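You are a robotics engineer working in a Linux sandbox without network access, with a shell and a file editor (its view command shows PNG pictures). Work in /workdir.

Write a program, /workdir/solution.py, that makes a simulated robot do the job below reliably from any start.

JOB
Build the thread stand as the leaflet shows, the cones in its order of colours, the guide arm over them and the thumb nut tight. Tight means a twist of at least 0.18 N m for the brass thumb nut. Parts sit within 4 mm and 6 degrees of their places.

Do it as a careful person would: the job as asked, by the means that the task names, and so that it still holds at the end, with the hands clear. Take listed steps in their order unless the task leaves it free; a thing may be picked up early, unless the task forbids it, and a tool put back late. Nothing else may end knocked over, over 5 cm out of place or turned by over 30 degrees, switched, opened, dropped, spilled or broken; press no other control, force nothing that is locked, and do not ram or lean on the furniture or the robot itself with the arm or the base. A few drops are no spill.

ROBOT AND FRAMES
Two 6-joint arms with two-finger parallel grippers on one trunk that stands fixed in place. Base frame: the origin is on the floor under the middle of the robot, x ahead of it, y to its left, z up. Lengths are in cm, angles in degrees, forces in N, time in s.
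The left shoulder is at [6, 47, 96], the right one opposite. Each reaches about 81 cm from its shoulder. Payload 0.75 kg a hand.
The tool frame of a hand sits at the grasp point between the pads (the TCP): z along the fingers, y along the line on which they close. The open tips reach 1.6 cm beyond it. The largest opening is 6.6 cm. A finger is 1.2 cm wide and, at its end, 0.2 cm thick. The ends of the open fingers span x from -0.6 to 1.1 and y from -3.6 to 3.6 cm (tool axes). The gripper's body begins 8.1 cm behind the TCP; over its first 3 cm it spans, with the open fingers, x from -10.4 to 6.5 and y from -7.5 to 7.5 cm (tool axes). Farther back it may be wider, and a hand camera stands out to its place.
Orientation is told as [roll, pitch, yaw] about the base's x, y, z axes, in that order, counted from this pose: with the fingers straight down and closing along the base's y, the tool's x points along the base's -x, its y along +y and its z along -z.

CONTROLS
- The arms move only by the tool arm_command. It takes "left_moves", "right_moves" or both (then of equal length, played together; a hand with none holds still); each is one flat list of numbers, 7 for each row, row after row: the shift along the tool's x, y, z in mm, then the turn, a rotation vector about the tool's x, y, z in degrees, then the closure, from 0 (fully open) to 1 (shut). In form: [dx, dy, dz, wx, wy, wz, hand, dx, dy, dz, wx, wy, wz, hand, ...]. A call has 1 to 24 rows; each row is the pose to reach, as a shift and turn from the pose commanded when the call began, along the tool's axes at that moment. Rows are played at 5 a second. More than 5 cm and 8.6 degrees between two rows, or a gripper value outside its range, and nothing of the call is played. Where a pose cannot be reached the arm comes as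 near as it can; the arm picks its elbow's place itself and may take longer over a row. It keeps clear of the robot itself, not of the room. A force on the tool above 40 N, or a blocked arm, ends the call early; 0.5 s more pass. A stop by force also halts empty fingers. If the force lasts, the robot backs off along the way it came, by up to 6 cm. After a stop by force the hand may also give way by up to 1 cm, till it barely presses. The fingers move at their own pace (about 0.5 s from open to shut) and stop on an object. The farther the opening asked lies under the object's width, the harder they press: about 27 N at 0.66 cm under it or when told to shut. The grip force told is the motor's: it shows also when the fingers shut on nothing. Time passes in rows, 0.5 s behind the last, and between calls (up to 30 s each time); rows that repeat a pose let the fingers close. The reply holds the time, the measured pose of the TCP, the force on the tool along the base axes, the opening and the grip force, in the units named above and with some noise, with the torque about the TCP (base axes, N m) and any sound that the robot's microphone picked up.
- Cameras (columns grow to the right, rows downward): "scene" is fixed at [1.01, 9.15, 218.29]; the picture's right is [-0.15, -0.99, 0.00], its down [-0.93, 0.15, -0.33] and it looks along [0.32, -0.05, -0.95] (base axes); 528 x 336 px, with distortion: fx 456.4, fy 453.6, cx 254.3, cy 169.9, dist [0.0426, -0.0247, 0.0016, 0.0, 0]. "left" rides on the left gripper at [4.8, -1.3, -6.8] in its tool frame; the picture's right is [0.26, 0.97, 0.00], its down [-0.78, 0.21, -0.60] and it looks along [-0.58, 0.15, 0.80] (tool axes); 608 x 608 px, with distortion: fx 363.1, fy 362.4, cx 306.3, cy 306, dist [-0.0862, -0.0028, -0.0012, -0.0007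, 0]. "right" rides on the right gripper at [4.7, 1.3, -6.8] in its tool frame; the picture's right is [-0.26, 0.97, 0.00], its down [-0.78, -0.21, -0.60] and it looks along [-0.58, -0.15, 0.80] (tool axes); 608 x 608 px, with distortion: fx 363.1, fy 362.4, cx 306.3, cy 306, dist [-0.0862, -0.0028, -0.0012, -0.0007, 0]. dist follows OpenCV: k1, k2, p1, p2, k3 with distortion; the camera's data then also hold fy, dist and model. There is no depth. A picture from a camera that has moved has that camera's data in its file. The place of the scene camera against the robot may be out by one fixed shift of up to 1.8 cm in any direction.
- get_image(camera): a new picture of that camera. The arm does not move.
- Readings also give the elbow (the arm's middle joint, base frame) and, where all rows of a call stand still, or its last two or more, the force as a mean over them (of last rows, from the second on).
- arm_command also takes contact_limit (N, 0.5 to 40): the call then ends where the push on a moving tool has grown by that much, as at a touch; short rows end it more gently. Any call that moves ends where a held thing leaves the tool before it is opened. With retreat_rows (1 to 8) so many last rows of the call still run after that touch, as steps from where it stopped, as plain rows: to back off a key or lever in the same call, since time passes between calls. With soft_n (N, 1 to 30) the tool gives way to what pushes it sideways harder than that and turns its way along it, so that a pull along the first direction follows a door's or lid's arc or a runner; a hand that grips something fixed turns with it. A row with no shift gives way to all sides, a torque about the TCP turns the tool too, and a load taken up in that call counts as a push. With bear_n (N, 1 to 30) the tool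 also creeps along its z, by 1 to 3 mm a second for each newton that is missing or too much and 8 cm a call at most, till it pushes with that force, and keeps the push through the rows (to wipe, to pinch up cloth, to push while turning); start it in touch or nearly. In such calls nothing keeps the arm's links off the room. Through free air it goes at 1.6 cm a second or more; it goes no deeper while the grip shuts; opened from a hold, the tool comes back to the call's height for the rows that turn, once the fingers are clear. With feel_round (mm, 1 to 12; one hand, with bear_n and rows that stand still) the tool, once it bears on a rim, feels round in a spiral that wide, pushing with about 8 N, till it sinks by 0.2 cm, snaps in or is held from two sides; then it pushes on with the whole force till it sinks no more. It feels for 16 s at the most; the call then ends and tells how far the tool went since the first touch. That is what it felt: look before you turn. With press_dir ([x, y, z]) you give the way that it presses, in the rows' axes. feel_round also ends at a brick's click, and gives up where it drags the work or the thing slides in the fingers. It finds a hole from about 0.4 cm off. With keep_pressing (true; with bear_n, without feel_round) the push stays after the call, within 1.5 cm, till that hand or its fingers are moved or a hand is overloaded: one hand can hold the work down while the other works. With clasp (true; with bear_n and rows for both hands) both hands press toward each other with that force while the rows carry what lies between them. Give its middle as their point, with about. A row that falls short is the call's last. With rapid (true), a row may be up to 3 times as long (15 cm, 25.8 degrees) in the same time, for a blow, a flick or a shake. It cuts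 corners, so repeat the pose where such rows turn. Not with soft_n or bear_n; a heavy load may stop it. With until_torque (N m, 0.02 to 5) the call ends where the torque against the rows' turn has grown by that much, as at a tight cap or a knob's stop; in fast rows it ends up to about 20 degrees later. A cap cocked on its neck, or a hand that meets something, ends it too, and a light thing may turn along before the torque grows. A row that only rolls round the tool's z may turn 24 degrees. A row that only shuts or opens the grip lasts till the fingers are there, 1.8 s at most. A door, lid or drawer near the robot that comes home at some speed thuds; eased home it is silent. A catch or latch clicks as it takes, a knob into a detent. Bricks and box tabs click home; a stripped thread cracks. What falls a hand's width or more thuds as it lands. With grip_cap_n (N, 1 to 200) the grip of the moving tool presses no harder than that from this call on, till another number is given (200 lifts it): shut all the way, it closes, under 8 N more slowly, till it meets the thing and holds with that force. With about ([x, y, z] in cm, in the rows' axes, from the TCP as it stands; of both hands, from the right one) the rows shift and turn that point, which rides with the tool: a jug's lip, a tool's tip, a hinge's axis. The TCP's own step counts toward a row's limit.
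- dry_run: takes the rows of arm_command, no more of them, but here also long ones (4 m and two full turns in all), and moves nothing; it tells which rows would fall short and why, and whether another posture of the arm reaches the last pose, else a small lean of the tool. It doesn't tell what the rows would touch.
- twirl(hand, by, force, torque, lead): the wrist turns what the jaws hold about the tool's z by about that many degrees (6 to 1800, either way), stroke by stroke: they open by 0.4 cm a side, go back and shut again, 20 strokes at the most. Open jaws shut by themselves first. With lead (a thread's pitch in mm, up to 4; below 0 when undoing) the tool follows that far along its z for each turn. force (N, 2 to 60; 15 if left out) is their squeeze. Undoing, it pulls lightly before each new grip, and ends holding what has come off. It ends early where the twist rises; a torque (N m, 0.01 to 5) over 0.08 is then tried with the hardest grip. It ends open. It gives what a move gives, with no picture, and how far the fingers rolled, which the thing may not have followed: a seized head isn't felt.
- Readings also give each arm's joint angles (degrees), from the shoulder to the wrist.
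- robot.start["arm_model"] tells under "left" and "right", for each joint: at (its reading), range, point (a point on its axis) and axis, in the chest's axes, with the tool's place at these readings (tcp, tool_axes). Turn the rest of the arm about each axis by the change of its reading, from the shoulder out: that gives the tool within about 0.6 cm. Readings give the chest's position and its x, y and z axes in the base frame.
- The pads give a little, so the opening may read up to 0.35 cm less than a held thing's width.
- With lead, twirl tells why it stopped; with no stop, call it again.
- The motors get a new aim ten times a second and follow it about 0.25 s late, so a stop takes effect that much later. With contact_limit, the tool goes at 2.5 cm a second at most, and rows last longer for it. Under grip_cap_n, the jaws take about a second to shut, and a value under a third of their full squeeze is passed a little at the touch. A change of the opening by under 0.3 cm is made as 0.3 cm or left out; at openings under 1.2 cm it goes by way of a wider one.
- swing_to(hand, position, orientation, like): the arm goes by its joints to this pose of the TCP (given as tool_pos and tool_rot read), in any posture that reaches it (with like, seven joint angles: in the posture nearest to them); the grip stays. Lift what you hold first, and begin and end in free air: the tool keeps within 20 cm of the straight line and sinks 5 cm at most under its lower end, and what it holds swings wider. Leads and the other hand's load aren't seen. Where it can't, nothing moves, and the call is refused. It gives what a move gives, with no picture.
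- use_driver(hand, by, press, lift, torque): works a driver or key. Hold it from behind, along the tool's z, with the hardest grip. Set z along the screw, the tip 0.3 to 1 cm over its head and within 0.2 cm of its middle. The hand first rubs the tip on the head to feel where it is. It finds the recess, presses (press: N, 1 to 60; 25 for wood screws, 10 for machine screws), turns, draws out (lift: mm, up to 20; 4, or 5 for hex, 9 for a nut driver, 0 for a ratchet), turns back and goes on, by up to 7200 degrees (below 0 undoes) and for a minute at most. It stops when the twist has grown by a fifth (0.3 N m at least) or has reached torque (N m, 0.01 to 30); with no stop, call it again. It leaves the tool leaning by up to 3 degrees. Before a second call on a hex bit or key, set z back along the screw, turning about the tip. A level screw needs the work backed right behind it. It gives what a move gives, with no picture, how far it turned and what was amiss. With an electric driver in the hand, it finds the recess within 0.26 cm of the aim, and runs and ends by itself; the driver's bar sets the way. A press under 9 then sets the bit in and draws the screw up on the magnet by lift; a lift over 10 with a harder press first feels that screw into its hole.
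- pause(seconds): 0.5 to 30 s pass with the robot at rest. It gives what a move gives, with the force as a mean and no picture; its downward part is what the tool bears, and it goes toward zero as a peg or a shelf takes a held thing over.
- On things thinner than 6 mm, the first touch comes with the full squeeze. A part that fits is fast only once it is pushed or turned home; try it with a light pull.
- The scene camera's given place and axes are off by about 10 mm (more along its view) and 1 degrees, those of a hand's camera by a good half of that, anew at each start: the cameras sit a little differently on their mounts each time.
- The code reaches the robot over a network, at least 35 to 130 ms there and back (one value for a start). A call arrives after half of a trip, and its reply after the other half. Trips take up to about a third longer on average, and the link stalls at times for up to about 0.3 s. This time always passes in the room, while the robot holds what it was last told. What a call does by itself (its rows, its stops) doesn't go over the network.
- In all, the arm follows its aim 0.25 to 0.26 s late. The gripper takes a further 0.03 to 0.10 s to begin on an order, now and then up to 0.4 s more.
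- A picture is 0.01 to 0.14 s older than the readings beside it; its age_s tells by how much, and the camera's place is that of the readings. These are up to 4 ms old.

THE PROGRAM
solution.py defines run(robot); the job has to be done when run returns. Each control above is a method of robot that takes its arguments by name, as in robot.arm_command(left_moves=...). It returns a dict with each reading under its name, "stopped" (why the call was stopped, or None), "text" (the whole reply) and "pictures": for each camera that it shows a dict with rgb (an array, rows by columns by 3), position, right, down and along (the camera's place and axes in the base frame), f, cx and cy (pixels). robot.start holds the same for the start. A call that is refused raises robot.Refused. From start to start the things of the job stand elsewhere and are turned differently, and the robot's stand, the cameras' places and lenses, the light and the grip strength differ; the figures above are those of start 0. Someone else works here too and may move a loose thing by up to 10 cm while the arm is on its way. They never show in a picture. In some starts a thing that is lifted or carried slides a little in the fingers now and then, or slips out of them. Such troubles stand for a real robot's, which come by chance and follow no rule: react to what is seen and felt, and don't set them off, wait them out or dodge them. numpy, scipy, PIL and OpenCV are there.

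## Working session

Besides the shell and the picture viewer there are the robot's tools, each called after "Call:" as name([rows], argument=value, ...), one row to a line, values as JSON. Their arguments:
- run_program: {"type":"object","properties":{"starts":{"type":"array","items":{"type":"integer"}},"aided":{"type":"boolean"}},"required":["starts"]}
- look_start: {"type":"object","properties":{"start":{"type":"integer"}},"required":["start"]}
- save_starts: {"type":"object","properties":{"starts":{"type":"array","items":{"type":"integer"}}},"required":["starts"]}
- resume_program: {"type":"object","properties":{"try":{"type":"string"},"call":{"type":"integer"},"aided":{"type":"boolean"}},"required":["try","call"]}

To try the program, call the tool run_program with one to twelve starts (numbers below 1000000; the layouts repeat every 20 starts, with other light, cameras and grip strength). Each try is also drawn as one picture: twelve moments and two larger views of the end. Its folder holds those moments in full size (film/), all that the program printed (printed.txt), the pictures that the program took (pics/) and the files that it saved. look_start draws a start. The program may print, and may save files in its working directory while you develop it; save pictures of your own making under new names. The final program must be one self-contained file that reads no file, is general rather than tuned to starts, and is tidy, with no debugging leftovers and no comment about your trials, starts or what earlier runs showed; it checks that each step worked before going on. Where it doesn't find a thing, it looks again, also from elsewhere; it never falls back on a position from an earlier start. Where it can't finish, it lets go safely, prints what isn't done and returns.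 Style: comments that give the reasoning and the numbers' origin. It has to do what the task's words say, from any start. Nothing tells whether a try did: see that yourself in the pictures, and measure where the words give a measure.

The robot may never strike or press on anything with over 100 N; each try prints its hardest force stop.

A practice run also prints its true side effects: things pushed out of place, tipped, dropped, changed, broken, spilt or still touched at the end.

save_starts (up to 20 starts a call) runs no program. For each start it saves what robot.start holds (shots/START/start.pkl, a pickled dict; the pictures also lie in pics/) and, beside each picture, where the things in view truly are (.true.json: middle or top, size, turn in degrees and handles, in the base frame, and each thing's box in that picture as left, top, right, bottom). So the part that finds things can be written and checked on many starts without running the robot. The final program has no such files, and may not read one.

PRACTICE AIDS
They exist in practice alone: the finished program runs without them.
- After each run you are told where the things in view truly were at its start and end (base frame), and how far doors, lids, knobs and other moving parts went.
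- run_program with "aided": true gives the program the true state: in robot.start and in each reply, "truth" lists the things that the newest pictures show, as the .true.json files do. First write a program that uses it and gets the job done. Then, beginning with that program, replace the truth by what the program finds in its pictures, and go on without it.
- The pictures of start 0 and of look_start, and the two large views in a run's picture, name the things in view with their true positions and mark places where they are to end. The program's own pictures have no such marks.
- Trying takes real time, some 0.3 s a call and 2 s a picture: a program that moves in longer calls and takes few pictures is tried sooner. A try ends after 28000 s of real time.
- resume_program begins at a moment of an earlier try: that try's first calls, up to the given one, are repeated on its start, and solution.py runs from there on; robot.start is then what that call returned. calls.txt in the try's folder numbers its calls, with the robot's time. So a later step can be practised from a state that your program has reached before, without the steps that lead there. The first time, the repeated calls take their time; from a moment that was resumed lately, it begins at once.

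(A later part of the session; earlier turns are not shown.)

```bash
cd /workdir; cat dev/dbg.py; cat dev/mk.sh; cat dev/lg.py
```

```text
import pickle, time, traceback, os
np.set_printoptions(precision=2, suppress=True, linewidth=200)
LOG = open("dbg.txt", "w")
def say(*a): print(*a, file=LOG, flush=True)
class Rec:
    def __init__(self, robot):
        self._r = robot; self.start = robot.start; self.Refused = robot.Refused; self.pics = 0
        self.log = [("start", {}, self._strip(robot.start))]
    def _strip(self, r):
        r = dict(r)
        if r.get("pictures"): r["pictures"] = {c: {k: v for k, v in p.items() if k != "rgb"} for c, p in r["pictures"].items()}
        return r
    def __getattr__(self, name):
        f = getattr(self._r, name)
        def call(**kw):
            try: r = f(**kw)
            except self.Refused as e:
                self.log.append((name, kw, {"refused": str(e)})); say("REFUSED", name, e); raise
            self.log.append((name, kw, self._strip(r)))
            if r.get("stopped"): say("STOPPED", r["stopped"])
            snd = [l for l in r.get("text", "").splitlines() if "sound" in l.lower() or "heard" in l.lower()]
            if snd: say("SOUND", snd)
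            return r
        return call
REC = [None]
BASE_CALL = [0]
def nth(): return sum("refused" not in l[2] for l in REC[0].log) - 1 + BASE_CALL[0]
def wrap(cls, name, before=None, after=None):
    f = getattr(cls, name)
    def g(self, *a, **k):
        if before: before(self, *a, **k)
        try: r = f(self, *a, **k)
        except Trouble as e:
            if not getattr(e, "told", 0): e.told = 1; say("TROUBLE in", name, nth(), type(e).__name__, e)
            raise
        if after: after(self, r, *a, **k)
        return r
    setattr(cls, name, g)
def tag(t): return t if isinstance(t, str) else t.kind.name[:4] + str(t.slot.start // 6 - 8)
def dbg_overlay(shot):
    im = shot.view.rgb.astype(np.uint8)
    for t, f in shot.fits.items():
        if not hasattr(f, "edges"): continue
        ok = t in shot.seen or t == "fingers"
        for p, s in list(zip(f.edges.motion(f.place)[0], f.edges.support))[::2]:
            cv2.circle(im, tuple(np.round(p * 8).astype(int)), 5, ((0, 255, 0) if s > .4 else (255, 0, 0)) if ok else (0, 120, 255), -1, cv2.LINE_AA, 3)
    return np.ascontiguousarray(im[::-1, ::-1, ::-1])
SHOTS, LAST = [0], []
def after_take_in(sc, r, shot):
    LAST[:] = LAST[-1:] + [(shot, SHOTS[0] + 1)]
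    SHOTS[0] += 1; cv2.imwrite("o%03d.jpg" % SHOTS[0], dbg_overlay(shot), [cv2.IMWRITE_JPEG_QUALITY, 88])
    if not shot.arm.load and not any(a.load for a in sc.arms) or shot.missed: say("    o%d %s" % (SHOTS[0], shot.arm.side[0]), " ".join("%s%s %.2f/%.2f/%.0f/%.1f" % ("+" if t in shot.seen else "-", tag(t), f.support, f.contrast, f.blur, getattr(f, "surprise", 9))
        for t, f in shot.fits.items() if t != "fingers" and f.in_view and t in sc.things and (t.holder or t in shot.missed or (t in shot.seen and f.surprise > 3.5))))
wrap(Scene, "take_in", after=after_take_in)
def state(arm):
    r = [l[2] for l in REC[0].log[-4:] if "clock" in l[2] and arm.side + "_width" in l[2]]
    r = r[-1] if r else None
    return "" if r is None else "t%.0f F%s M%s w%.2f g%.0f" % (r["clock"], r[arm.side + "_wrist_force"], r[arm.side + "_torque"], r[arm.side + "_width"], r[arm.side + "_grasp_force"])
def after_line(arm, r, goal, *a, **k):
    m = arm.miss(goal, arm.load.place[:3, 3] if arm.load else PAD); say("   #%d line %s z%.1f miss" % (nth(), arm.side[0], goal[2, 3]), m[:3], m[3:] / DEG, state(arm))
wrap(Arm, "line", after=after_line)
wrap(Arm, "swing", after=lambda arm, r, q, *a: say("   #%d swing %s" % (nth(), arm.side[0]), np.round(q), "miss", arm.q - q))
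wrap(Arm, "set_opening", after=lambda arm, r, w, **k: say("   #%d open %s %.1f" % (nth(), arm.side[0], w), state(arm)))
def after_check(job, r, arm, *a, **k):
    t = arm.load; ax = t.place[:3, 2]
    for sh, n in LAST[-2:]:
        if t in sh.fits: cv2.imwrite("o%03d.jpg" % n, dbg_overlay(sh), [cv2.IMWRITE_JPEG_QUALITY, 88])
    say("   held #%d" % nth(), " ".join("o%d%s%s%.2f/%.0f/%.1f" % (n, sh.arm.side[0], "+" if t in sh.seen else "-", sh.fits[t].support, getattr(sh.fits[t], "blur", 0), sh.fits[t].surprise) for sh, n in LAST[-2:] if t in sh.fits), apply(t.place, arm.grip.point), "pitch %.1f roll %.1f" % (math.degrees(math.atan2(-ax[0], -ax[2])), math.degrees(math.asin(ax[1]))), "sd", np.sqrt(np.diag(job.belief.cov)[t.slot][:3]))
wrap(Hands, "check_load", after=after_check)
wrap(Hands, "offset", after=lambda job, r, t, s: say("   offset", r[0], "lean %.1f" % r[1], "yaw %.1f" % wrapped(bearing((inv(s.at(0)) @ t.world)[:3, 0]), t.kind.symmetry or 1e-9), "entry %.2f height %.2f" % (s.entry, s.height)))
wrap(Hands, "take", before=lambda job, t, s, *a, **k: say("TAKE #%d" % nth(), tag(t), t.place[:3, 3], s.arm.side, "tilt", s.tilt, "heading %.0f" % s.heading, "grip", s.grip.point, "cost %.1f" % s.cost, "cpu %.0f" % time.process_time()))
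wrap(Hands, "put", before=lambda job, seat, s, *a, **k: say("PUT #%d" % nth(), seat.place[:3, 3], "heading %.0f" % s.heading, "cost %.1f" % s.cost, "watcher", bool(job.watcher)))
wrap(Scene, "has_jumped", after=lambda sc, r, shots, t, j: r and say("JUMP #%d" % nth(), tag(t)))
wrap(Hands, "watch_anew", before=lambda job, seat, s: say("ANEW #%d" % nth(), job.blind_side(s.arm.load, seat)), after=lambda job, r, seat, s: say("   now", job.blind_side(s.arm.load, seat), bool(job.watcher)))
wrap(Hands, "line_up", before=lambda job, seat, s, h, aside: say("  LINEUP #%d" % nth(), aside))
for _n in ("enter", "travel"): wrap(Hands, _n)
def _ck(job, kind): job.call("pause", seconds=0.5); checkpoint(kind.name.split()[-1], job); say("HUES", job.scene.leaflet_hues, [unit(c.hue + 1e-9) for c in job.scene.all(CONE)]) if kind is SPINDLE else None
wrap(Job, "install", before=_ck)
def _tg(job): job.call("pause", seconds=0.5); checkpoint("tighten", job)
wrap(Job, "tighten", before=_tg)
wrap(Job, "lose", before=lambda job, t: say("LOSE", tag(t), t.world[:3, 3]))
wrap(Job, "best_relay", after=lambda job, r, t, *a, **k: say("RELAY", tag(t), t.place[:3, 3], "%.1f" % r[0], r[1] and r[1].place[:3, 3]))
wrap(Thing, "move_to", before=lambda t, p, *a: None if t.holder else say("MOVED", tag(t), t.place[:3, 3], p[:3, 3]))
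wrap(Arm, "follow", after=lambda arm, r, poses, **k: say("   #%d follow %s" % (nth(), arm.side[0]), state(arm)) if not arm.load and k.get("free") is False and len(poses) > 4 else None)
real_run = run
def main(robot): real_run(robot)
_print = print
def print(*a, **k):
    if "file" not in k: say("PRINT #%d" % nth(), *a); _print("#%d" % nth(), *a)
    else: _print(*a, **k)
def run(robot):
    REC[0] = Rec(robot)
    try: main(REC[0])
    except Exception as e:
        tb = " < ".join("%s:%d" % (f.name, f.lineno) for f in traceback.extract_tb(e.__traceback__)[::-1] if f.name != "g")
        say("CRASH", repr(e), tb); print("CRASH", repr(e), tb)
    finally:
        pickle.dump(REC[0].log, open("log.pkl", "wb")); say("END calls", nth(), "pics", SHOTS[0], "cpu %.0f" % time.process_time())
class _P(pickle.Pickler):
    def persistent_id(self, o):
        if isinstance(o, Kind): return ("kind", [k for k, v in globals().items() if v is o and k.isupper()][0])
        if isinstance(o, Grip):
            for k, gs in GRIPS.items():
                if o in gs: return ("grip", self.persistent_id(k)[1], gs.index(o))
        if isinstance(o, Rec): return ("robot",)
        if isinstance(o, type) and o.__module__ == __name__: return ("cls", o.__name__)
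class _U(pickle.Unpickler):
    def persistent_load(self, p):
        return REC[0] if p[0] == "robot" else GRIPS[globals()[p[1]]][p[2]] if p[0] == "grip" else globals()[p[1]]
def checkpoint(name, *objs):
    with open("ck_%s.pkl" % name, "wb") as f: _P(f).dump(objs)
    say("CHECKPOINT", name, "call", nth())
def restore(path, call): BASE_CALL[0] = call; return _U(open(path, "rb")).load()
os.makedirs("snap", exist_ok=True)
SEAT = [None]
def _snap(job, arm, watcher=None, *a, **k):
    with open("snap/%d.pkl" % nth(), "wb") as f: _P(f).dump((job, arm, watcher, a, k, SEAT[0], SHOTS[0]))
wrap(Hands, "check_load", before=_snap)
wrap(Hands, "put", before=lambda job, seat, *a, **k: SEAT.__setitem__(0, seat))
wrap(Hands, "take", before=lambda job, *a, **k: SEAT.__setitem__(0, None))
#!/bin/bash
cat /workdir/src/*.py /workdir/dev/dbg.py /workdir/dev/$1.py > /workdir/solution.py; python -m py_compile /workdir/solution.py
import sys,pickle,glob,numpy as np
run=glob.glob('/workdir/runs/'+sys.argv[1]+'*')[0]; log=[l for l in pickle.load(open(run+'/log.pkl','rb')) if 'refused' not in l[2]]
a,b=int(sys.argv[2]),int(sys.argv[3]); side=sys.argv[4]; name=sys.argv[5] if len(sys.argv)>5 else None
for k in range(a,b+1):
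    n,kw,r=log[k]
    s=''
    if side+'_width' in r: s='t%.1f q%s pos%s F%s w%.2f'%(r['clock'],np.round(np.delete(r[side+'_joint angles'],2)).astype(int),r[side+'_tool_pos'],r[side+'_wrist_force'],r[side+'_width'])
    t=[(np.round(t['centre'],2).tolist(),round(t['yaw'])) for t in r.get('truth',[]) if name and name in t['name']]
    print(k,n,kw.get('hand',kw.get('camera',''.join(k[0] for k in kw if 'moves' in k))),s,t if n=='get_image' else '', r.get('stopped') and 'STOP' or '')
```

```bash
cd /workdir/runs; for s in 41 42 44 47 48 50 51 53; do echo "== $s"; cat 017_start$s/printed.txt | head -30; ls 017_start$s | wc -l; tail -2 017_start$s/calls.txt | cut -c1-200; done
```

```text
== 41
#765 the fingers shut to 0.0 cm on the thumb nut
#1007 the thumb nut hasn't come down tight on the guide arm
#1121 the right arm was stopped: stopped in row 20 (right hand): the held thing left the tool; the commanded pose is now the measured one
#1188 the thumb nut holds a twist of 0.22 N m
#1195 the thread stand is built
380
1194 2186.7 s get_image
1195 2189.5 s swing_to
== 42
#328 the sleeve isn't where it was
#331 the sleeve isn't where it was
#568 the guide arm doesn't go home; trying again
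#656 the right arm can't follow the path
#664 the right arm can't follow the path
#673 the right arm can't follow the path
#683 the right arm can't follow the path
#691 the right arm can't follow the path
#691 giving up: too many tries have failed
#700 not done: the thumb nut isn't tight
304
699 906.5 s get_image
700 909.4 s swing_to
== 44
19
26 50.1 s get_image
27 54.6 s arm_command
== 47
#738 the thumb nut holds a twist of 0.23 N m
#745 the thread stand is built
301
744 1229.4 s get_image
745 1232.2 s swing_to
== 48
#836 the thumb nut holds a twist of 0.23 N m
#844 the thread stand is built
347
843 1619.3 s get_image
844 1622.5 s swing_to
== 50
#724 the fingers shut to 0.0 cm on the thumb nut
#854 the thumb nut holds a twist of 0.27 N m
#861 the thread stand is built
356
860 1270.2 s get_image
861 1273.1 s swing_to
== 51
#118 the spindle slipped out of the right hand
#119 no spindle is to be found for the open seats
#119 no spindle is to be found for the open seats
#119 no spindle is to be found for the open seats
#119 no spindle is to be found for the open seats
#119 no spindle is to be found for the open seats
#119 no spindle is to be found for the open seats
#119 no spindle is to be found for the open seats
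#119 no spindle is to be found for the open seats
#119 giving up: too many tries have failed
#126 not done: spindle: 2 of 3 in place; dish: 0 of 3 in place; sleeve: 0 of 3 in place; cone: 0 of 3 in place; mast: 0 of 1 in place; guide arm: 0 of 1 in place; thumb nut: 0 of 1 in place; the thumb nut isn't tight
65
125 228.4 s get_image
126 231.5 s swing_to
== 53
#264 no clear way for the right arm
#684 the mast won't go onto its seat; trying again
#800 the mast won't go onto its seat; trying again
#901 the mast won't go onto its seat
#1056 the mast won't go onto its seat
#1307 the mast won't go onto its seat; trying again
#1312 no clear way for the right arm; trying again
#1315 no clear way for the right arm
#1569 the mast won't go onto its seat; trying again
#1726 the mast won't go onto its seat; trying again
#1868 the guide arm doesn't go home; trying again
#1869 the right arm can't get the guide arm there as it holds it
#1872 no clear way for the right arm
#1874 no clear way for the right arm
#1876 no clear way for the right arm
#1878 no clear way for the right arm
#1880 no clear way for the right arm
#1882 no clear way for the right arm
#1884 no clear way for the right arm
#1886 no clear way for the right arm
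#1886 giving up: too many tries have failed
#1890 no clear way for the right arm
#1892 no clear way for the right arm
#1897 no clear way for the right arm
#1897 not done: guide arm: 0 of 1 in place; thumb nut: 0 of 1 in place; the thumb nut isn't tight
850
1896 2777.7 s swing_to
1897 2781.6 s swing_to
```

```bash
cd /workdir/runs; ls -la 017_start44 | head -30; cat 017_start44/calls.txt | tail -8; tail -8 017_start44/dbg.txt; ls 017_start44/pics | tail -3; grep -n "swing r" 016_start44/dbg.txt | head -12
```

```text
total 2040
drwxr-xr-x  5 agent agent    4096 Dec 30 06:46 .
drwxr-xr-x 34 agent agent    4096 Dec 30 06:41 ..
-rw-r--r--  1 agent agent     534 Jan  1  1970 calls.txt
-rw-r--r--  1 agent agent    1652 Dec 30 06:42 dbg.txt
drwxr-xr-x  2 agent agent    4096 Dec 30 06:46 film
-rw-r--r--  1 agent agent 1146154 Jan  1  1970 film.png
-rw-r--r--  1 agent agent   71093 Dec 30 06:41 o001.jpg
-rw-r--r--  1 agent agent   69523 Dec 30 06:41 o002.jpg
-rw-r--r--  1 agent agent   69486 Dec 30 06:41 o003.jpg
-rw-r--r--  1 agent agent   58954 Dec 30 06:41 o004.jpg
-rw-r--r--  1 agent agent   56078 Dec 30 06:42 o005.jpg
-rw-r--r--  1 agent agent   70668 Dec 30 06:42 o006.jpg
-rw-r--r--  1 agent agent   78422 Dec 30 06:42 o007.jpg
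-rw-r--r--  1 agent agent   77975 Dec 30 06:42 o008.jpg
-rw-r--r--  1 agent agent   78543 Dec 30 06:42 o009.jpg
-rw-r--r--  1 agent agent   68973 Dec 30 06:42 o010.jpg
-rw-r--r--  1 agent agent   65227 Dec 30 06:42 o011.jpg
drwxr-xr-x  2 agent agent    4096 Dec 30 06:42 pics
-rw-r--r--  1 agent agent       0 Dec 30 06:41 printed.txt
drwxr-xr-x  2 agent agent    4096 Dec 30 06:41 snap
-rw-r--r--  1 agent agent  125228 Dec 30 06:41 solution.py
20 43.0 s get_image
21 45.2 s swing_to
22 45.3 s get_image
23 47.6 s swing_to
24 47.7 s get_image
25 50.0 s swing_to
26 50.1 s get_image
27 54.6 s arm_command
   #19 swing r [ 57.  14.  78. -14.  74.  47.] miss [ 0.09  0.09 -0.19 -0.1   0.31  0.31]
    o8 r 
   #21 swing r [ 46. -10. 102.   0.  83.   7.] miss [ 0.13  0.04 -0.2  -0.07 -0.15  0.25]
    o9 r 
   #23 swing r [ 33.   1.  83.   8. 106.  40.] miss [ 0.14 -0.17  0.32 -0.13 -0.4   0.04]
    o10 r 
   #25 swing r [ 21.  25.  49.   3. 110.  22.] miss [-0.02  0.03  0.01  0.04  0.15 -0.07]
    o11 r 
030_right.png
033_right.json
033_right.png
3:   #3 swing r [ 39. -29. 113.   0.  95.  14.] miss [ 0.    0.01 -0.12  0.07 -0.01 -0.01]
19:   #17 swing r [ 53.  32.  40.   6. 114.  45.] miss [-0.07 -0.15  0.22  0.16 -0.05  0.07]
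21:   #19 swing r [ 56.  14.  78. -14.  74.  47.] miss [-0.09  0.16 -0.3   0.09  0.26  0.03]
23:   #21 swing r [ 46. -10. 102.   0.  83.   7.] miss [-0.03  0.08 -0.18  0.01 -0.09 -0.23]
25:   #23 swing r [ 33.   1.  82.   8. 106.  40.] miss [ 0.05 -0.01  0.12  0.04 -0.05  0.02]
27:   #25 swing r [ 21.  25.  49.   3. 110.  22.] miss [ 0.04 -0.    0.2  -0.1   0.22 -0.15]
29:   #27 swing r [ 31.  41.  25.  -9. 119. -58.] miss [ 0.01 -0.45  0.82 -0.04 -0.38  0.29]
31:   #29 swing r [ 39. -29. 114.   1.  94.  15.] miss [ 0.06  0.02 -0.14 -0.01  0.06  0.07]
32:   #30 swing r [ 55. -19. 140. -45.  39.  78.] miss [-0.03  0.13 -0.14  0.06  0.23 -0.02]
40:   #34 swing r [ 30.  18. 105. -30.  41.  67.] miss [ 0.06 -0.1   0.32 -0.07 -0.04 -0.08]
52:   #44 swing r [ 43.  37.  40. -11.  80.  26.] miss [-0.11 -0.02  0.22  0.33 -0.09 -0.24]
53:   #45 swing r [55. 59. 32.  1. 61.  0.] miss [ 0.16 -0.03  0.23 -0.31  0.02  0.27]
```

```bash
cd /workdir/runs; grep -n "CHECKPOINT\|TROUBLE\|PRINT" 017_start41/dbg.txt | tail -22; awk '/CHECKPOINT tighten/{f=1} f' 017_start41/dbg.txt | grep -v "^    o" | head -80 | cut -c1-170
```

```text
297:CHECKPOINT sleeve call 278
419:CHECKPOINT cone call 396
503:TROUBLE in swing 464 Refusal swing_to was refused: it found no way there; nothing moved
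504:TROUBLE in travel 464 Trouble no clear way for the left arm
505:TROUBLE in travel 464 Trouble no clear way for the left arm
510:TROUBLE in swing 464 Refusal swing_to was refused: it found no way there; nothing moved
511:TROUBLE in travel 464 Trouble no clear way for the left arm
543:CHECKPOINT mast call 492
590:CHECKPOINT arm call 540
656:CHECKPOINT nut call 607
695:CHECKPOINT tighten call 643
813:TROUBLE in tighten 765 Trouble the fingers shut to 0.0 cm on the thumb nut
814:PRINT #765 the fingers shut to 0.0 cm on the thumb nut
818:CHECKPOINT tighten call 768
1052:TROUBLE in tighten 1007 Trouble the thumb nut hasn't come down tight on the guide arm
1053:PRINT #1007 the thumb nut hasn't come down tight on the guide arm
1056:CHECKPOINT tighten call 1008
1165:TROUBLE in follow 1121 Trouble the right arm was stopped: stopped in row 20 (right hand): the held thing left the tool; the commanded pose is now the measured one
1166:PRINT #1121 the right arm was stopped: stopped in row 20 (right hand): the held thing left the tool; the commanded pose is now the measured one
1170:CHECKPOINT tighten call 1124
1229:PRINT #1188 the thumb nut holds a twist of 0.22 N m
1257:PRINT #1195 the thread stand is built
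CHECKPOINT tighten call 643
   #644 swing l [ 39. -29. 113.   1.  95.  16.] miss [-0.04 -0.11  0.17  0.19 -0.32  0.03]
   #645 swing r [42. 38. 34.  3. 79.  3.] miss [ 0.02  0.2  -1.67 -0.39  0.33  0.44]
   #646 swing r [42. 27. 66.  4. 51.  3.] miss [ 0.02  0.04 -0.18 -0.33 -0.07  0.03]
   #647 open r 4.2 t848 F[9.0, 7.5, 2.3] M[-0.11, 0.09, 0.01] w4.29 g0
   offset [-0.04 -0.01 21.42] lean 0.2 yaw -0.0 entry 21.95 height 21.45
   #649 line r z24.6 miss [-0.02  0.01 -0.09] [-0.03  0.23  0.14] t850 F[1.3, 1.6, 3.2] M[-0.15, 0.12, 0.01] w4.29 g0
   offset [-0.01 -0.01 21.41] lean 0.4 yaw -0.0 entry 21.95 height 21.45
   #658 line r z24.6 miss [-0.03  0.08 -0.1 ] [ 0.1   0.11 -0.02] t884 F[-16.6, -10.4, -4.1] M[0.07, -0.09, -0.13] w4.29 g0
   #659 open r 0.0 t886 F[-5.1, -5.0, 1.0] M[-0.09, 0.04, 0.1] w2.67 g26
   #660 follow r t891 F[-11.4, -14.5, -0.5] M[0.13, -0.04, 0.16] w2.67 g26
   #661 open r 4.2 t892 F[-5.2, -6.8, -0.3] M[0.07, -0.02, 0.07] w4.29 g0
   offset [-0.   -0.01 21.38] lean 0.6 yaw -0.0 entry 21.95 height 21.45
   #664 line r z24.5 miss [ 0.02  0.04 -0.02] [-0.15 -0.14  0.11] t899 F[-14.5, -8.3, -3.7] M[0.04, -0.13, -0.14] w4.29 g0
   #665 open r 0.0 t900 F[-0.5, 1.3, 3.2] M[-0.12, -0.01, 0.04] w2.64 g26
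   #666 follow r t906 F[-11.6, -16.2, 0.4] M[0.07, -0.04, 0.2] w2.64 g26
   #667 open r 4.2 t907 F[3.0, 3.8, 2.6] M[-0.12, 0.11, -0.12] w4.23 g0
   offset [ 0.   -0.02 21.35] lean 0.5 yaw -0.0 entry 21.95 height 21.45
   #670 line r z24.5 miss [ 0.02  0.06 -0.23] [-0.1   0.49 -0.15] t914 F[18.3, 10.7, 3.7] M[-0.14, 0.12, 0.09] w4.23 g0
   #671 open r 0.0 t915 F[7.4, 2.9, -0.5] M[0.1, -0.15, 0.0] w2.64 g26
   #672 follow r t920 F[-10.2, -14.3, 0.1] M[0.07, -0.15, 0.17] w2.64 g26
   #673 open r 4.2 t922 F[3.2, 3.0, 2.1] M[-0.16, 0.08, -0.06] w4.23 g0
   offset [ 0.01 -0.03 21.33] lean 0.6 yaw 0.0 entry 21.95 height 21.45
   #676 line r z24.5 miss [ 0.1   0.03 -0.06] [ 0.01  0.06 -0.12] t929 F[13.3, 8.2, 1.0] M[0.02, -0.09, -0.09] w4.23 g0
   #677 open r 0.0 t930 F[15.6, 8.5, -0.4] M[0.03, 0.02, 0.11] w2.67 g26
   #678 follow r t935 F[-9.7, -14.7, 0.0] M[0.15, -0.1, 0.14] w2.64 g25
   #679 open r 4.2 t936 F[0.4, -0.1, 1.7] M[-0.16, 0.16, -0.09] w4.23 g0
   offset [ 0.02 -0.03 21.29] lean 0.6 yaw 0.0 entry 21.95 height 21.45
   #682 line r z24.5 miss [ 0.04 -0.04 -0.  ] [ 0.1   0.24 -0.31] t943 F[-15.8, -9.0, -4.0] M[0.04, -0.18, -0.13] w4.23 g0
   #683 open r 0.0 t945 F[0.6, 1.4, 3.3] M[-0.15, 0.03, 0.02] w2.67 g26
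   #684 follow r t950 F[-9.3, -13.2, -1.0] M[0.16, -0.08, 0.18] w2.67 g25
   #685 open r 4.2 t951 F[-8.8, -12.3, -3.4] M[0.14, -0.1, 0.1] w4.26 g0
   offset [ 0.02 -0.05 21.26] lean 0.6 yaw 0.0 entry 21.95 height 21.45
   #688 line r z24.4 miss [ 0.01  0.   -0.09] [-0.11  0.33 -0.05] t958 F[18.5, 10.7, 3.1] M[-0.14, 0.14, 0.09] w4.26 g0
   #689 open r 0.0 t960 F[-2.8, -0.9, -0.1] M[-0.08, -0.06, -0.13] w2.70 g26
   #690 follow r t964 F[-10.2, -14.1, 0.4] M[0.16, -0.2, 0.14] w2.70 g26
   #691 open r 4.2 t966 F[0.6, 1.0, 3.2] M[-0.13, 0.15, -0.11] w4.29 g0
   offset [ 0.02 -0.06 21.23] lean 0.4 yaw -0.0 entry 21.95 height 21.45
   #694 line r z24.4 miss [-0.19  0.01 -0.02] [-0.27  0.53 -0.13] t973 F[10.9, 6.8, 0.9] M[0.0, -0.09, -0.09] w4.29 g0
   #695 line r z24.4 miss [-0.17 -0.   -0.02] [-0.25  0.47 -0.08] t974 F[17.0, 8.8, 2.4] M[-0.06, -0.02, 0.04] w4.29 g0
   #696 open r 0.0 t975 F[10.4, 5.4, 0.4] M[0.06, -0.03, 0.01] w2.70 g25
   #697 follow r t980 F[-10.2, -15.7, 0.2] M[0.34, -0.1, 0.15] w2.70 g26
   #698 open r 4.2 t981 F[-11.0, -14.4, -3.2] M[0.18, -0.1, 0.08] w4.20 g0
   offset [ 0.02 -0.07 21.2 ] lean 0.7 yaw -0.0 entry 21.95 height 21.45
   #701 line r z24.4 miss [ 0.14 -0.05  0.04] [ 0.02 -0.21  0.2 ] t988 F[-16.7, -9.5, -4.6] M[0.03, -0.18, -0.07] w4.20 g0
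   #702 line r z24.4 miss [0.02 0.06 0.09] [ 0.1  -0.26  0.19] t989 F[-16.2, -8.9, -2.8] M[0.11, -0.16, -0.16] w4.20 g0
   #703 open r 0.0 t991 F[-16.4, -8.9, 0.7] M[0.01, -0.05, -0.09] w2.67 g24
   #704 follow r t996 F[-8.4, -12.7, -0.2] M[0.12, -0.11, 0.15] w2.67 g24
   #705 open r 4.2 t997 F[-10.9, -14.8, -4.5] M[0.15, -0.1, 0.12] w4.29 g0
   offset [ 0.02 -0.08 21.18] lean 0.5 yaw -0.0 entry 21.95 height 21.45
   #708 line r z24.3 miss [-0.06 -0.08 -0.03] [-0.15 -0.13 -0.22] t1004 F[18.6, 10.8, 3.3] M[-0.02, 0.12, 0.05] w4.29 g0
   #709 open r 0.0 t1006 F[-0.6, -1.2, -0.2] M[0.16, -0.07, -0.11] w2.64 g24
   #710 follow r t1011 F[-9.8, -14.6, 0.0] M[0.36, -0.14, 0.13] w2.64 g24
   #711 open r 4.2 t1012 F[1.4, 2.7, 3.3] M[-0.13, 0.09, -0.08] w4.23 g0
   offset [ 0.02 -0.09 21.14] lean 0.8 yaw -0.0 entry 21.95 height 21.45
   #714 line r z24.3 miss [0.02 0.01 0.03] [0.04 0.06 0.21] t1019 F[-15.8, -8.6, -4.0] M[0.06, -0.2, -0.11] w4.23 g0
   #715 open r 0.0 t1021 F[-5.5, -2.9, 0.1] M[-0.01, -0.05, -0.07] w2.64 g25
   #716 follow r t1025 F[-10.9, -15.5, 0.4] M[0.12, -0.09, 0.17] w2.64 g25
   #717 open r 4.2 t1027 F[0.2, 0.9, 2.1] M[-0.09, 0.05, -0.09] w4.23 g0
   offset [ 0.02 -0.1  21.11] lean 0.6 yaw -0.0 entry 21.95 height 21.45
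   #720 line r z24.3 miss [-0.06 -0.07 -0.03] [-0.05  0.13 -0.42] t1034 F[19.2, 9.6, 2.2] M[-0.08, 0.17, 0.16] w4.23 g0
   #721 open r 0.0 t1036 F[14.0, 8.5, 1.1] M[-0.11, -0.03, 0.03] w2.67 g24
   #722 follow r t1040 F[-9.6, -15.1, -0.5] M[0.25, -0.06, 0.16] w2.64 g24
   #723 open r 4.2 t1042 F[-8.5, -12.4, -2.2] M[0.08, -0.06, 0.04] w4.26 g0
   offset [ 0.02 -0.11 21.08] lean 0.7 yaw -0.0 entry 21.95 height 21.45
   #726 line r z24.2 miss [-0.   -0.03 -0.  ] [ 0.18 -0.08 -0.06] t1048 F[-16.2, -9.2, -5.4] M[0.08, -0.21, -0.11] w4.26 g0
   #727 open r 0.0 t1050 F[14.6, 7.4, 11.4] M[-0.15, 0.15, 0.16] w2.67 g25
   #728 follow r t1055 F[-11.9, -14.7, 0.0] M[0.19, -0.02, 0.15] w2.67 g25
   #729 open r 4.2 t1056 F[-10.2, -14.7, -3.0] M[0.16, -0.07, 0.1] w4.26 g0
   offset [ 0.03 -0.12 21.05] lean 0.7 yaw -0.0 entry 21.95 height 21.45
   #732 line r z24.2 miss [-0.05 -0.05 -0.04] [-0.26  0.02 -0.06] t1063 F[17.9, 10.1, 2.2] M[-0.04, 0.16, 0.14] w4.26 g0
   #733 open r 0.0 t1065 F[0.2, 0.0, -0.1] M[0.16, -0.16, -0.1] w2.70 g26
   #734 follow r t1069 F[-12.0, -14.6, -0.3] M[0.22, -0.1, 0.15] w2.67 g26
   #735 open r 4.2 t1070 F[1.6, 1.3, 1.5] M[-0.12, 0.03, -0.07] w4.29 g0
   offset [ 0.03 -0.13 21.02] lean 0.7 yaw 0.0 entry 21.95 height 21.45
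   #738 line r z24.2 miss [ 0.05 -0.12 -0.3 ] [-0.24  0.35 -0.42] t1078 F[18.4, 10.9, 2.6] M[-0.06, 0.12, 0.13] w4.29 g0
   #739 line r z24.2 miss [-0.   -0.    0.01] [-0.06  0.05 -0.12] t1078 F[18.0, 10.7, 2.8] M[-0.17, 0.14, 0.07] w4.29 g0
   #740 open r 0.0 t1080 F[-6.6, -3.4, -6.8] M[0.11, -0.16, -0.07] w2.70 g25
   #741 follow r t1085 F[-11.2, -14.8, -3.7] M[0.19, -0.12, 0.16] w2.70 g25
   #742 open r 4.2 t1086 F[-3.7, -4.0, -0.2] M[-0.08, 0.04, -0.11] w4.20 g0
```

```bash
cd /workdir/runs; sed -n '775,830p' 017_start41/dbg.txt | cut -c1-170; echo ...; sed -n '1020,1060p' 017_start41/dbg.txt | cut -c1-170;  echo ...; sed -n '1140,1232p' 017_start41/dbg.txt | cut -c1-170
```

```text
   #728 follow r t1055 F[-11.9, -14.7, 0.0] M[0.19, -0.02, 0.15] w2.67 g25
   #729 open r 4.2 t1056 F[-10.2, -14.7, -3.0] M[0.16, -0.07, 0.1] w4.26 g0
    o291 r 
   offset [ 0.03 -0.12 21.05] lean 0.7 yaw -0.0 entry 21.95 height 21.45
   #732 line r z24.2 miss [-0.05 -0.05 -0.04] [-0.26  0.02 -0.06] t1063 F[17.9, 10.1, 2.2] M[-0.04, 0.16, 0.14] w4.26 g0
   #733 open r 0.0 t1065 F[0.2, 0.0, -0.1] M[0.16, -0.16, -0.1] w2.70 g26
   #734 follow r t1069 F[-12.0, -14.6, -0.3] M[0.22, -0.1, 0.15] w2.67 g26
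   #735 open r 4.2 t1070 F[1.6, 1.3, 1.5] M[-0.12, 0.03, -0.07] w4.29 g0
    o292 r 
   offset [ 0.03 -0.13 21.02] lean 0.7 yaw 0.0 entry 21.95 height 21.45
   #738 line r z24.2 miss [ 0.05 -0.12 -0.3 ] [-0.24  0.35 -0.42] t1078 F[18.4, 10.9, 2.6] M[-0.06, 0.12, 0.13] w4.29 g0
   #739 line r z24.2 miss [-0.   -0.    0.01] [-0.06  0.05 -0.12] t1078 F[18.0, 10.7, 2.8] M[-0.17, 0.14, 0.07] w4.29 g0
   #740 open r 0.0 t1080 F[-6.6, -3.4, -6.8] M[0.11, -0.16, -0.07] w2.70 g25
   #741 follow r t1085 F[-11.2, -14.8, -3.7] M[0.19, -0.12, 0.16] w2.70 g25
   #742 open r 4.2 t1086 F[-3.7, -4.0, -0.2] M[-0.08, 0.04, -0.11] w4.20 g0
    o293 r 
   offset [ 0.03 -0.14 20.99] lean 0.9 yaw 0.0 entry 21.95 height 21.45
   #745 line r z24.2 miss [ 0.11  0.02 -0.  ] [-0.19  0.24 -0.07] t1093 F[-7.3, -5.5, -1.6] M[0.02, -0.07, -0.02] w4.20 g0
   #746 open r 0.0 t1095 F[-10.3, -6.1, -0.5] M[0.04, 0.01, 0.02] w2.70 g24
   #747 follow r t1100 F[-10.6, -13.7, 0.5] M[0.17, -0.1, 0.15] w2.70 g24
   #748 open r 4.2 t1101 F[-10.4, -14.0, -3.9] M[0.21, -0.05, 0.12] w4.20 g0
    o294 r 
   offset [ 0.04 -0.15 20.96] lean 1.0 yaw -0.0 entry 21.95 height 21.45
   #751 line r z24.1 miss [0.14 0.02 0.06] [ 0.2  -0.12 -0.22] t1108 F[7.0, 3.7, 3.8] M[-0.04, 0.18, 0.13] w4.20 g0
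   #752 line r z24.1 miss [ 0.02 -0.06  0.05] [-0.03  0.08  0.02] t1109 F[-8.2, -4.8, -1.2] M[-0.12, 0.02, 0.05] w4.20 g0
   #753 open r 0.0 t1110 F[13.0, 7.6, 10.2] M[-0.17, 0.18, 0.14] w2.67 g25
   #754 follow r t1115 F[-11.0, -14.7, -0.4] M[0.32, -0.15, 0.17] w2.64 g25
   #755 open r 4.2 t1117 F[-5.0, -6.5, -1.2] M[-0.02, 0.07, 0.0] w4.23 g0
    o295 r 
   offset [ 0.04 -0.16 20.92] lean 1.0 yaw -0.0 entry 21.95 height 21.45
   #758 line r z24.1 miss [ 0.1   0.02 -0.14] [0.07 0.04 0.06] t1124 F[-12.7, -7.4, -2.4] M[0.03, -0.19, -0.08] w4.23 g0
   #759 open r 0.0 t1125 F[4.9, 1.8, 6.6] M[-0.22, 0.06, 0.15] w2.64 g26
   #760 follow r t1130 F[-10.7, -14.9, 0.5] M[0.19, -0.07, 0.16] w2.64 g26
   #761 open r 4.2 t1131 F[-10.9, -13.8, -4.2] M[0.1, -0.06, 0.13] w4.23 g0
    o296 r 
   offset [ 0.04 -0.17 20.9 ] lean 1.1 yaw -0.0 entry 21.95 height 21.45
   #764 line r z24.1 miss [0.13 0.02 0.02] [ 0.1  -0.31  0.08] t1139 F[-1.4, -0.1, -3.6] M[0.03, -0.13, -0.05] w4.23 g0
   #765 open r 0.0 t1141 F[15.5, 8.6, 7.2] M[-0.16, 0.1, 0.11] w0.00 g0
TROUBLE in tighten 765 Trouble the fingers shut to 0.0 cm on the thumb nut
PRINT #765 the fingers shut to 0.0 cm on the thumb nut
   #765 open l 6.6 t1141 F[0.5, 0.0, 0.2] M[0.0, -0.01, 0.03] w6.60 g0
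   #766 open r 1.5 t1142 F[-1.5, -1.0, -2.1] M[0.13, -0.1, -0.07] w1.50 g0
   #767 line r z27.7 miss [ 0.11 -0.02 -0.02] [-0.13 -0.14 -0.22] t1144 F[-10.6, -5.9, -2.4] M[0.12, -0.18, -0.1] w1.50 g0
CHECKPOINT tighten call 768
   #769 swing l [ 39. -29. 113.   1.  95.  16.] miss [-0.08 -0.07  0.27  0.06 -0.08 -0.01]
   #770 swing r [ 35.  30.  29.  21.  96. -25.] miss [-0.11  0.67 -1.3   0.29  0.62 -0.15]
   #771 swing r [42. 27. 67.  4. 50.  3.] miss [ 0.14  0.33 -0.5   0.14  0.16 -0.15]
   #772 open r 4.2 t1152 F[5.9, 6.1, 0.7] M[0.04, 0.03, -0.04] w4.20 g0
    o297 r 
   offset [-0.   -0.09 20.87] lean 0.7 yaw -0.0 entry 21.95 height 21.45
   #774 line r z24.0 miss [-0.12 -0.18 -0.41] [-0.3   0.11  0.02] t1155 F[1.8, 1.7, 3.2] M[-0.12, 0.17, 0.0] w4.20 g0
   #775 line r z24.0 miss [-0.01 -0.18 -0.12] [-0.04  0.29  0.  ] t1156 F[7.9, 6.8, 0.1] M[0.03, 0.07, 0.0] w4.20 g0
    o298 r 
   offset [ 0.01 -0.09 20.86] lean 1.0 yaw -0.0 entry 21.95 height 21.45
   #784 line r z24.0 miss [0.07 0.03 0.04] [ 0.06 -0.07  0.19] t1190 F[-6.7, -4.9, -0.5] M[-0.05, -0.02, 0.02] w4.20 g0
   #785 open r 0.0 t1192 F[-7.9, -5.1, -0.4] M[-0.05, 0.0, 0.06] w2.70 g26
...
   #975 open r 4.2 t1654 F[5.4, 6.9, 4.1] M[-0.09, 0.18, -0.07] w4.29 g0
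    o330 r 
   offset [ 0.1  -0.44 20.82] lean 2.0 yaw 0.0 entry 21.95 height 21.45
   #978 line r z24.0 miss [0.01 0.02 0.13] [ 0.06  0.08 -0.12] t1661 F[14.3, 8.8, 2.5] M[-0.17, 0.09, 0.09] w4.29 g0
   #979 open r 0.0 t1663 F[18.9, 9.8, 2.4] M[-0.17, 0.22, 0.12] w2.70 g25
   #980 follow r t1668 F[-10.5, -14.5, 0.0] M[0.14, -0.04, 0.2] w2.67 g26
   #981 open r 4.2 t1669 F[-11.4, -13.7, -4.3] M[0.11, -0.1, 0.11] w4.29 g0
    o331 r 
   offset [ 0.11 -0.45 20.81] lean 2.0 yaw 0.0 entry 21.95 height 21.45
   #984 line r z24.0 miss [ 0.04  0.02 -0.04] [-0.04 -0.06  0.06] t1676 F[-12.8, -7.3, -3.3] M[0.03, -0.09, -0.04] w4.29 g0
   #985 open r 0.0 t1678 F[-6.2, -4.3, 0.3] M[-0.08, 0.06, 0.09] w2.70 g26
   #986 follow r t1683 F[-11.1, -16.1, -0.2] M[0.11, -0.04, 0.19] w2.67 g25
   #987 open r 4.2 t1684 F[-9.8, -14.6, -3.4] M[0.14, -0.1, 0.1] w4.29 g0
    o332 r 
   offset [ 0.11 -0.46 20.82] lean 2.1 yaw 0.0 entry 21.95 height 21.45
   #990 line r z24.0 miss [-0.01  0.05 -0.09] [-0.14 -0.1  -0.12] t1691 F[-16.6, -9.7, -3.5] M[0.04, -0.13, -0.16] w4.29 g0
   #991 open r 0.0 t1693 F[1.3, 1.6, 3.2] M[-0.18, 0.02, 0.04] w2.70 g26
   #992 follow r t1698 F[-10.5, -15.4, 0.1] M[0.13, -0.06, 0.25] w2.67 g25
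   #993 open r 4.2 t1699 F[-10.1, -14.2, -4.3] M[0.16, -0.09, 0.16] w4.29 g0
    o333 r 
   offset [ 0.11 -0.48 20.82] lean 2.1 yaw 0.0 entry 21.95 height 21.45
   #996 line r z24.0 miss [ 0.07 -0.07 -0.14] [-0.12  0.18 -0.11] t1706 F[-16.4, -10.3, -3.2] M[0.1, -0.14, -0.08] w4.29 g0
   #997 open r 0.0 t1707 F[-4.9, -2.2, 1.9] M[-0.23, 0.07, 0.12] w2.70 g26
   #998 follow r t1712 F[-10.7, -14.8, -0.6] M[0.14, -0.05, 0.25] w2.67 g25
   #999 open r 4.2 t1714 F[-10.7, -14.5, -3.1] M[0.12, -0.08, 0.14] w4.29 g0
    o334 r 
   offset [ 0.12 -0.49 20.83] lean 2.1 yaw -0.0 entry 21.95 height 21.45
   #1002 line r z24.0 miss [ 0.03 -0.08  0.06] [-0.13  0.06  0.16] t1720 F[6.1, 3.8, 3.2] M[-0.13, 0.11, 0.12] w4.29 g0
   #1003 open r 0.0 t1722 F[6.3, 4.2, 5.8] M[-0.23, 0.09, 0.12] w2.70 g26
   #1004 follow r t1727 F[-10.7, -14.7, -0.2] M[0.25, -0.08, 0.23] w2.67 g25
   #1005 open r 4.2 t1728 F[0.1, 1.2, 1.9] M[-0.12, 0.03, -0.09] w4.29 g0
   #1007 line r z27.7 miss [0.12 0.06 0.54] [ 0.59 -0.55 -0.  ] t1733 F[0.0, 0.6, -4.4] M[0.12, -0.17, -0.03] w4.29 g0
TROUBLE in tighten 1007 Trouble the thumb nut hasn't come down tight on the guide arm
PRINT #1007 the thumb nut hasn't come down tight on the guide arm
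   #1007 open l 6.6 t1733 F[0.2, -0.3, -0.8] M[-0.02, 0.01, 0.01] w6.60 g0
   #1007 open r 4.2 t1733 F[0.0, 0.6, -4.4] M[0.12, -0.17, -0.03] w4.29 g0
CHECKPOINT tighten call 1008
   #1009 swing l [ 39. -29. 113.   1.  95.  16.] miss [-0.03  0.07  0.02  0.07 -0.05  0.06]
   #1010 swing r [42. 27. 67.  4. 50.  2.] miss [ 0.12  0.1   0.07 -0.39  0.14  0.54]
   #1011 open r 4.2 t1737 F[1.7, 2.4, -2.6] M[-0.11, 0.09, -0.03] w4.29 g0
    o335 r 
...
   #1097 follow r t1957 F[-10.7, -14.5, -0.9] M[0.11, -0.06, 0.24] w2.67 g25
   #1098 open r 4.2 t1958 F[-9.6, -13.5, -2.9] M[0.12, -0.06, 0.1] w4.29 g0
    o349 r 
   offset [ 0.11 -0.39 20.81] lean 1.9 yaw -0.0 entry 21.95 height 21.45
   #1101 line r z24.0 miss [-0.02 -0.04 -0.06] [-0.26 -0.06  0.17] t1965 F[19.0, 11.3, 2.5] M[-0.18, 0.12, 0.12] w4.29 g0
   #1102 open r 0.0 t1966 F[9.6, 4.9, 0.2] M[0.09, 0.01, 0.02] w2.70 g26
   #1103 follow r t1971 F[-11.4, -14.4, 0.5] M[0.19, -0.09, 0.23] w2.70 g25
   #1104 open r 4.2 t1972 F[-10.0, -14.5, -4.4] M[0.14, -0.11, 0.11] w4.20 g0
    o350 r 
   offset [ 0.11 -0.4  20.81] lean 1.9 yaw 0.0 entry 21.95 height 21.45
   #1107 line r z24.0 miss [ 0.04  0.03 -0.02] [ 0.07  0.13 -0.1 ] t1979 F[-15.3, -9.9, -3.9] M[0.1, -0.11, -0.05] w4.20 g0
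   #1108 open r 0.0 t1981 F[-10.5, -7.2, -0.4] M[-0.02, 0.03, 0.01] w2.70 g26
   #1109 follow r t1986 F[-11.5, -15.0, -0.4] M[0.14, -0.05, 0.24] w2.70 g25
   #1110 open r 4.2 t1987 F[1.7, 1.8, 2.0] M[-0.11, 0.1, -0.07] w4.29 g0
    o351 r 
   offset [ 0.11 -0.41 20.81] lean 2.0 yaw 0.0 entry 21.95 height 21.45
   #1113 line r z24.0 miss [ 0.02 -0.04 -0.01] [-0.2   0.11 -0.06] t1994 F[-5.4, -3.8, -0.4] M[0.01, -0.04, -0.01] w4.29 g0
   #1114 open r 0.0 t1995 F[6.2, 3.5, 4.8] M[-0.16, 0.07, 0.13] w2.70 g26
   #1115 follow r t2000 F[-10.9, -16.6, 0.3] M[0.18, -0.02, 0.25] w2.70 g25
   #1116 open r 4.2 t2002 F[-2.7, -4.6, 0.1] M[0.03, -0.03, 0.04] w4.29 g0
    o352 r 
   offset [ 0.11 -0.42 20.82] lean 1.9 yaw 0.0 entry 21.95 height 21.45
   #1119 line r z24.0 miss [0.08 0.08 0.05] [-0.02 -0.09 -0.06] t2009 F[18.8, 10.7, 3.3] M[-0.13, 0.1, 0.12] w4.29 g0
   #1120 open r 0.0 t2010 F[4.1, 1.8, -2.2] M[-0.01, 0.04, 0.05] w2.70 g25
STOPPED stopped in row 20 (right hand): the held thing left the tool; the commanded pose is now the measured one
TROUBLE in follow 1121 Trouble the right arm was stopped: stopped in row 20 (right hand): the held thing left the tool; the commanded pose is now the measured one
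PRINT #1121 the right arm was stopped: stopped in row 20 (right hand): the held thing left the tool; the commanded pose is now the measured one
   #1121 open l 6.6 t2015 F[0.5, -0.3, -0.3] M[0.0, -0.01, 0.03] w6.60 g0
   #1122 open r 1.5 t2017 F[-0.1, -0.4, -0.6] M[0.05, -0.13, 0.09] w1.50 g0
   #1123 line r z27.4 miss [ 0.21  0.11 -0.76] [-0.66  0.1  -0.17] t2018 F[-11.0, -15.2, -5.7] M[0.08, -0.17, 0.07] w1.50 g0
CHECKPOINT tighten call 1124
   #1125 swing l [ 39. -29. 113.   1.  95.  16.] miss [-0.05 -0.07  0.31  0.08 -0.1   0.05]
   #1126 swing r [ 47.  42.  31. -13.  81.  33.] miss [ 0.05 -0.09 -0.19 -0.2  -0.13  0.57]
   #1127 swing r [42. 27. 67.  4. 50.  2.] miss [ 0.1   0.15 -0.35 -0.37 -0.04  0.26]
   #1128 open r 4.2 t2025 F[9.5, 8.6, 2.3] M[-0.14, 0.13, 0.02] w4.20 g0
    o353 r 
   offset [ 0.05 -0.24 20.81] lean 1.1 yaw 0.0 entry 21.95 height 21.45
   #1130 line r z24.0 miss [-0.23 -0.12 -0.45] [-0.31  0.4  -0.25] t2027 F[0.7, 0.1, 3.0] M[-0.18, 0.16, 0.02] w4.20 g0
   #1131 line r z24.0 miss [-0.01 -0.19  0.01] [-0.25  0.3  -0.2 ] t2028 F[9.8, 8.4, 0.0] M[-0.07, 0.03, 0.01] w4.20 g0
    o354 r 
   offset [ 0.05 -0.24 20.81] lean 1.4 yaw -0.0 entry 21.95 height 21.45
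   #1140 line r z24.0 miss [ 0.06 -0.04 -0.11] [ 0.06  0.09 -0.05] t2062 F[-8.6, -5.5, -1.0] M[0.03, 0.0, -0.01] w4.20 g0
   #1141 open r 0.0 t2064 F[-3.3, -2.6, 2.0] M[-0.18, 0.09, 0.09] w2.70 g26
   #1142 follow r t2069 F[-10.2, -16.7, 0.9] M[0.13, -0.03, 0.25] w2.67 g26
   #1143 open r 4.2 t2070 F[-8.2, -12.4, -3.2] M[0.1, -0.08, 0.1] w4.29 g0
    o355 r 
   offset [ 0.05 -0.25 20.8 ] lean 1.7 yaw -0.0 entry 21.95 height 21.45
   #1146 line r z24.0 miss [ 0.03 -0.03 -0.04] [0.16 0.1  0.1 ] t2076 F[-15.8, -9.2, -4.0] M[0.05, -0.22, -0.15] w4.29 g0
   #1147 open r 0.0 t2078 F[-13.0, -6.8, 1.3] M[0.2, -0.14, -0.08] w2.70 g25
   #1148 follow r t2083 F[-10.9, -15.5, -0.3] M[0.14, -0.07, 0.24] w2.67 g25
   #1149 open r 4.2 t2084 F[-7.2, -11.6, -2.6] M[0.06, -0.08, 0.08] w4.29 g0
    o356 r 
   offset [ 0.06 -0.26 20.8 ] lean 1.7 yaw 0.0 entry 21.95 height 21.45
   #1152 line r z24.0 miss [-0.02  0.    0.26] [-0.06 -0.27  0.35] t2091 F[-14.4, -8.6, -3.1] M[0.12, -0.07, -0.09] w4.29 g0
   #1153 open r 0.0 t2092 F[-9.1, -5.5, 0.5] M[-0.03, 0.03, 0.03] w2.70 g26
   #1154 follow r t2098 F[-10.8, -15.7, 0.8] M[0.21, -0.06, 0.35] w2.70 g26
   #1155 open r 4.2 t2099 F[-10.9, -13.1, -2.5] M[0.12, -0.08, 0.09] w4.20 g0
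    o357 r 
   offset [ 0.06 -0.27 20.8 ] lean 1.6 yaw -0.0 entry 21.95 height 21.45
   #1158 line r z24.0 miss [ 0.17 -0.02  0.05] [ 0.06 -0.08 -0.26] t2106 F[18.2, 9.7, 3.1] M[-0.16, 0.1, 0.1] w4.20 g0
   #1159 line r z24.0 miss [-0.02  0.03 -0.07] [ 0.16  0.06 -0.1 ] t2107 F[-8.9, -5.3, -1.7] M[-0.06, 0.11, 0.11] w4.20 g0
   #1160 open r 0.0 t2109 F[-15.8, -9.0, 0.6] M[0.18, -0.13, -0.09] w2.67 g24
   #1161 follow r t2114 F[-10.2, -16.1, -0.3] M[0.17, -0.06, 0.31] w2.70 g25
   #1162 open r 4.2 t2115 F[-7.6, -10.3, -1.3] M[0.0, -0.02, 0.06] w4.20 g0
    o358 r 
   offset [ 0.06 -0.28 20.8 ] lean 1.6 yaw -0.0 entry 21.95 height 21.45
   #1165 line r z24.0 miss [-0.06  0.02  0.06] [-0.03  0.04  0.04] t2122 F[13.8, 8.5, 1.8] M[0.05, 0.04, 0.0] w4.20 g0
   #1166 open r 0.0 t2123 F[3.4, 2.3, 0.2] M[0.1, -0.18, -0.1] w2.67 g24
   #1167 follow r t2128 F[-11.2, -14.8, 0.6] M[0.13, -0.03, 0.35] w2.70 g25
   #1168 open r 4.2 t2130 F[2.5, 2.3, 3.6] M[-0.12, 0.15, -0.05] w4.20 g0
    o359 r 
   offset [ 0.06 -0.29 20.81] lean 1.7 yaw 0.0 entry 21.95 height 21.45
   #1171 line r z24.0 miss [ 0.04 -0.05  0.02] [-0.09  0.31  0.09] t2136 F[-16.6, -10.1, -3.4] M[0.07, -0.16, -0.13] w4.20 g0
   #1172 open r 0.0 t2138 F[-16.3, -9.8, -0.1] M[0.07, -0.04, -0.06] w2.67 g24
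   #1173 follow r t2143 F[-11.2, -15.4, -0.1] M[0.12, -0.12, 0.29] w2.70 g24
   #1174 open r 4.2 t2144 F[3.3, 5.7, 2.9] M[-0.14, 0.11, -0.09] w4.20 g0
    o360 r 
   offset [ 0.06 -0.3  20.81] lean 1.7 yaw 0.0 entry 21.95 height 21.45
   #1177 line r z24.0 miss [0.09 0.01 0.09] [ 0.02 -0.14  0.07] t2151 F[-14.6, -8.2, -3.1] M[0.08, -0.17, -0.1] w4.20 g0
   #1178 open r 0.0 t2152 F[-9.1, -6.0, -0.5] M[0.01, 0.0, 0.01] w2.67 g26
   #1179 follow r t2157 F[-11.6, -14.7, 0.1] M[0.21, -0.05, 0.36] w2.70 g26
   #1180 open r 4.2 t2159 F[3.7, 5.1, 2.9] M[-0.13, 0.1, -0.11] w4.20 g0
    o361 r 
   offset [ 0.07 -0.32 20.82] lean 1.8 yaw -0.0 entry 21.95 height 21.45
   #1183 line r z24.0 miss [-0.04  0.01 -0.18] [-0.16  0.17 -0.04] t2165 F[-16.1, -9.8, -2.7] M[0.14, -0.09, -0.09] w4.20 g0
   #1184 open r 0.0 t2167 F[1.0, -0.5, 2.6] M[-0.07, -0.06, 0.07] w2.67 g24
   #1185 follow r t2172 F[-10.9, -16.1, 0.4] M[0.1, -0.09, 0.32] w2.70 g25
   #1186 open r 4.2 t2174 F[-3.7, -6.7, -0.6] M[-0.03, 0.01, -0.01] w4.20 g0
   #1188 line r z27.7 miss [-0.05  0.05  0.1 ] [ 0.15 -0.06  0.19] t2178 F[-0.8, -0.9, -4.4] M[0.12, -0.14, -0.01] w4.20 g0
PRINT #1188 the thumb nut holds a twist of 0.22 N m
   #1188 open l 6.6 t2178 F[-0.1, -1.0, 0.3] M[0.02, 0.0, 0.04] w6.60 g0
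   #1188 open r 4.2 t2178 F[-0.8, -0.9, -4.4] M[0.12, -0.14, -0.01] w4.20 g0
   #1188 open l 6.6 t2178 F[-0.1, -1.0, 0.3] M[0.02, 0.0, 0.04] w6.60 g0
```

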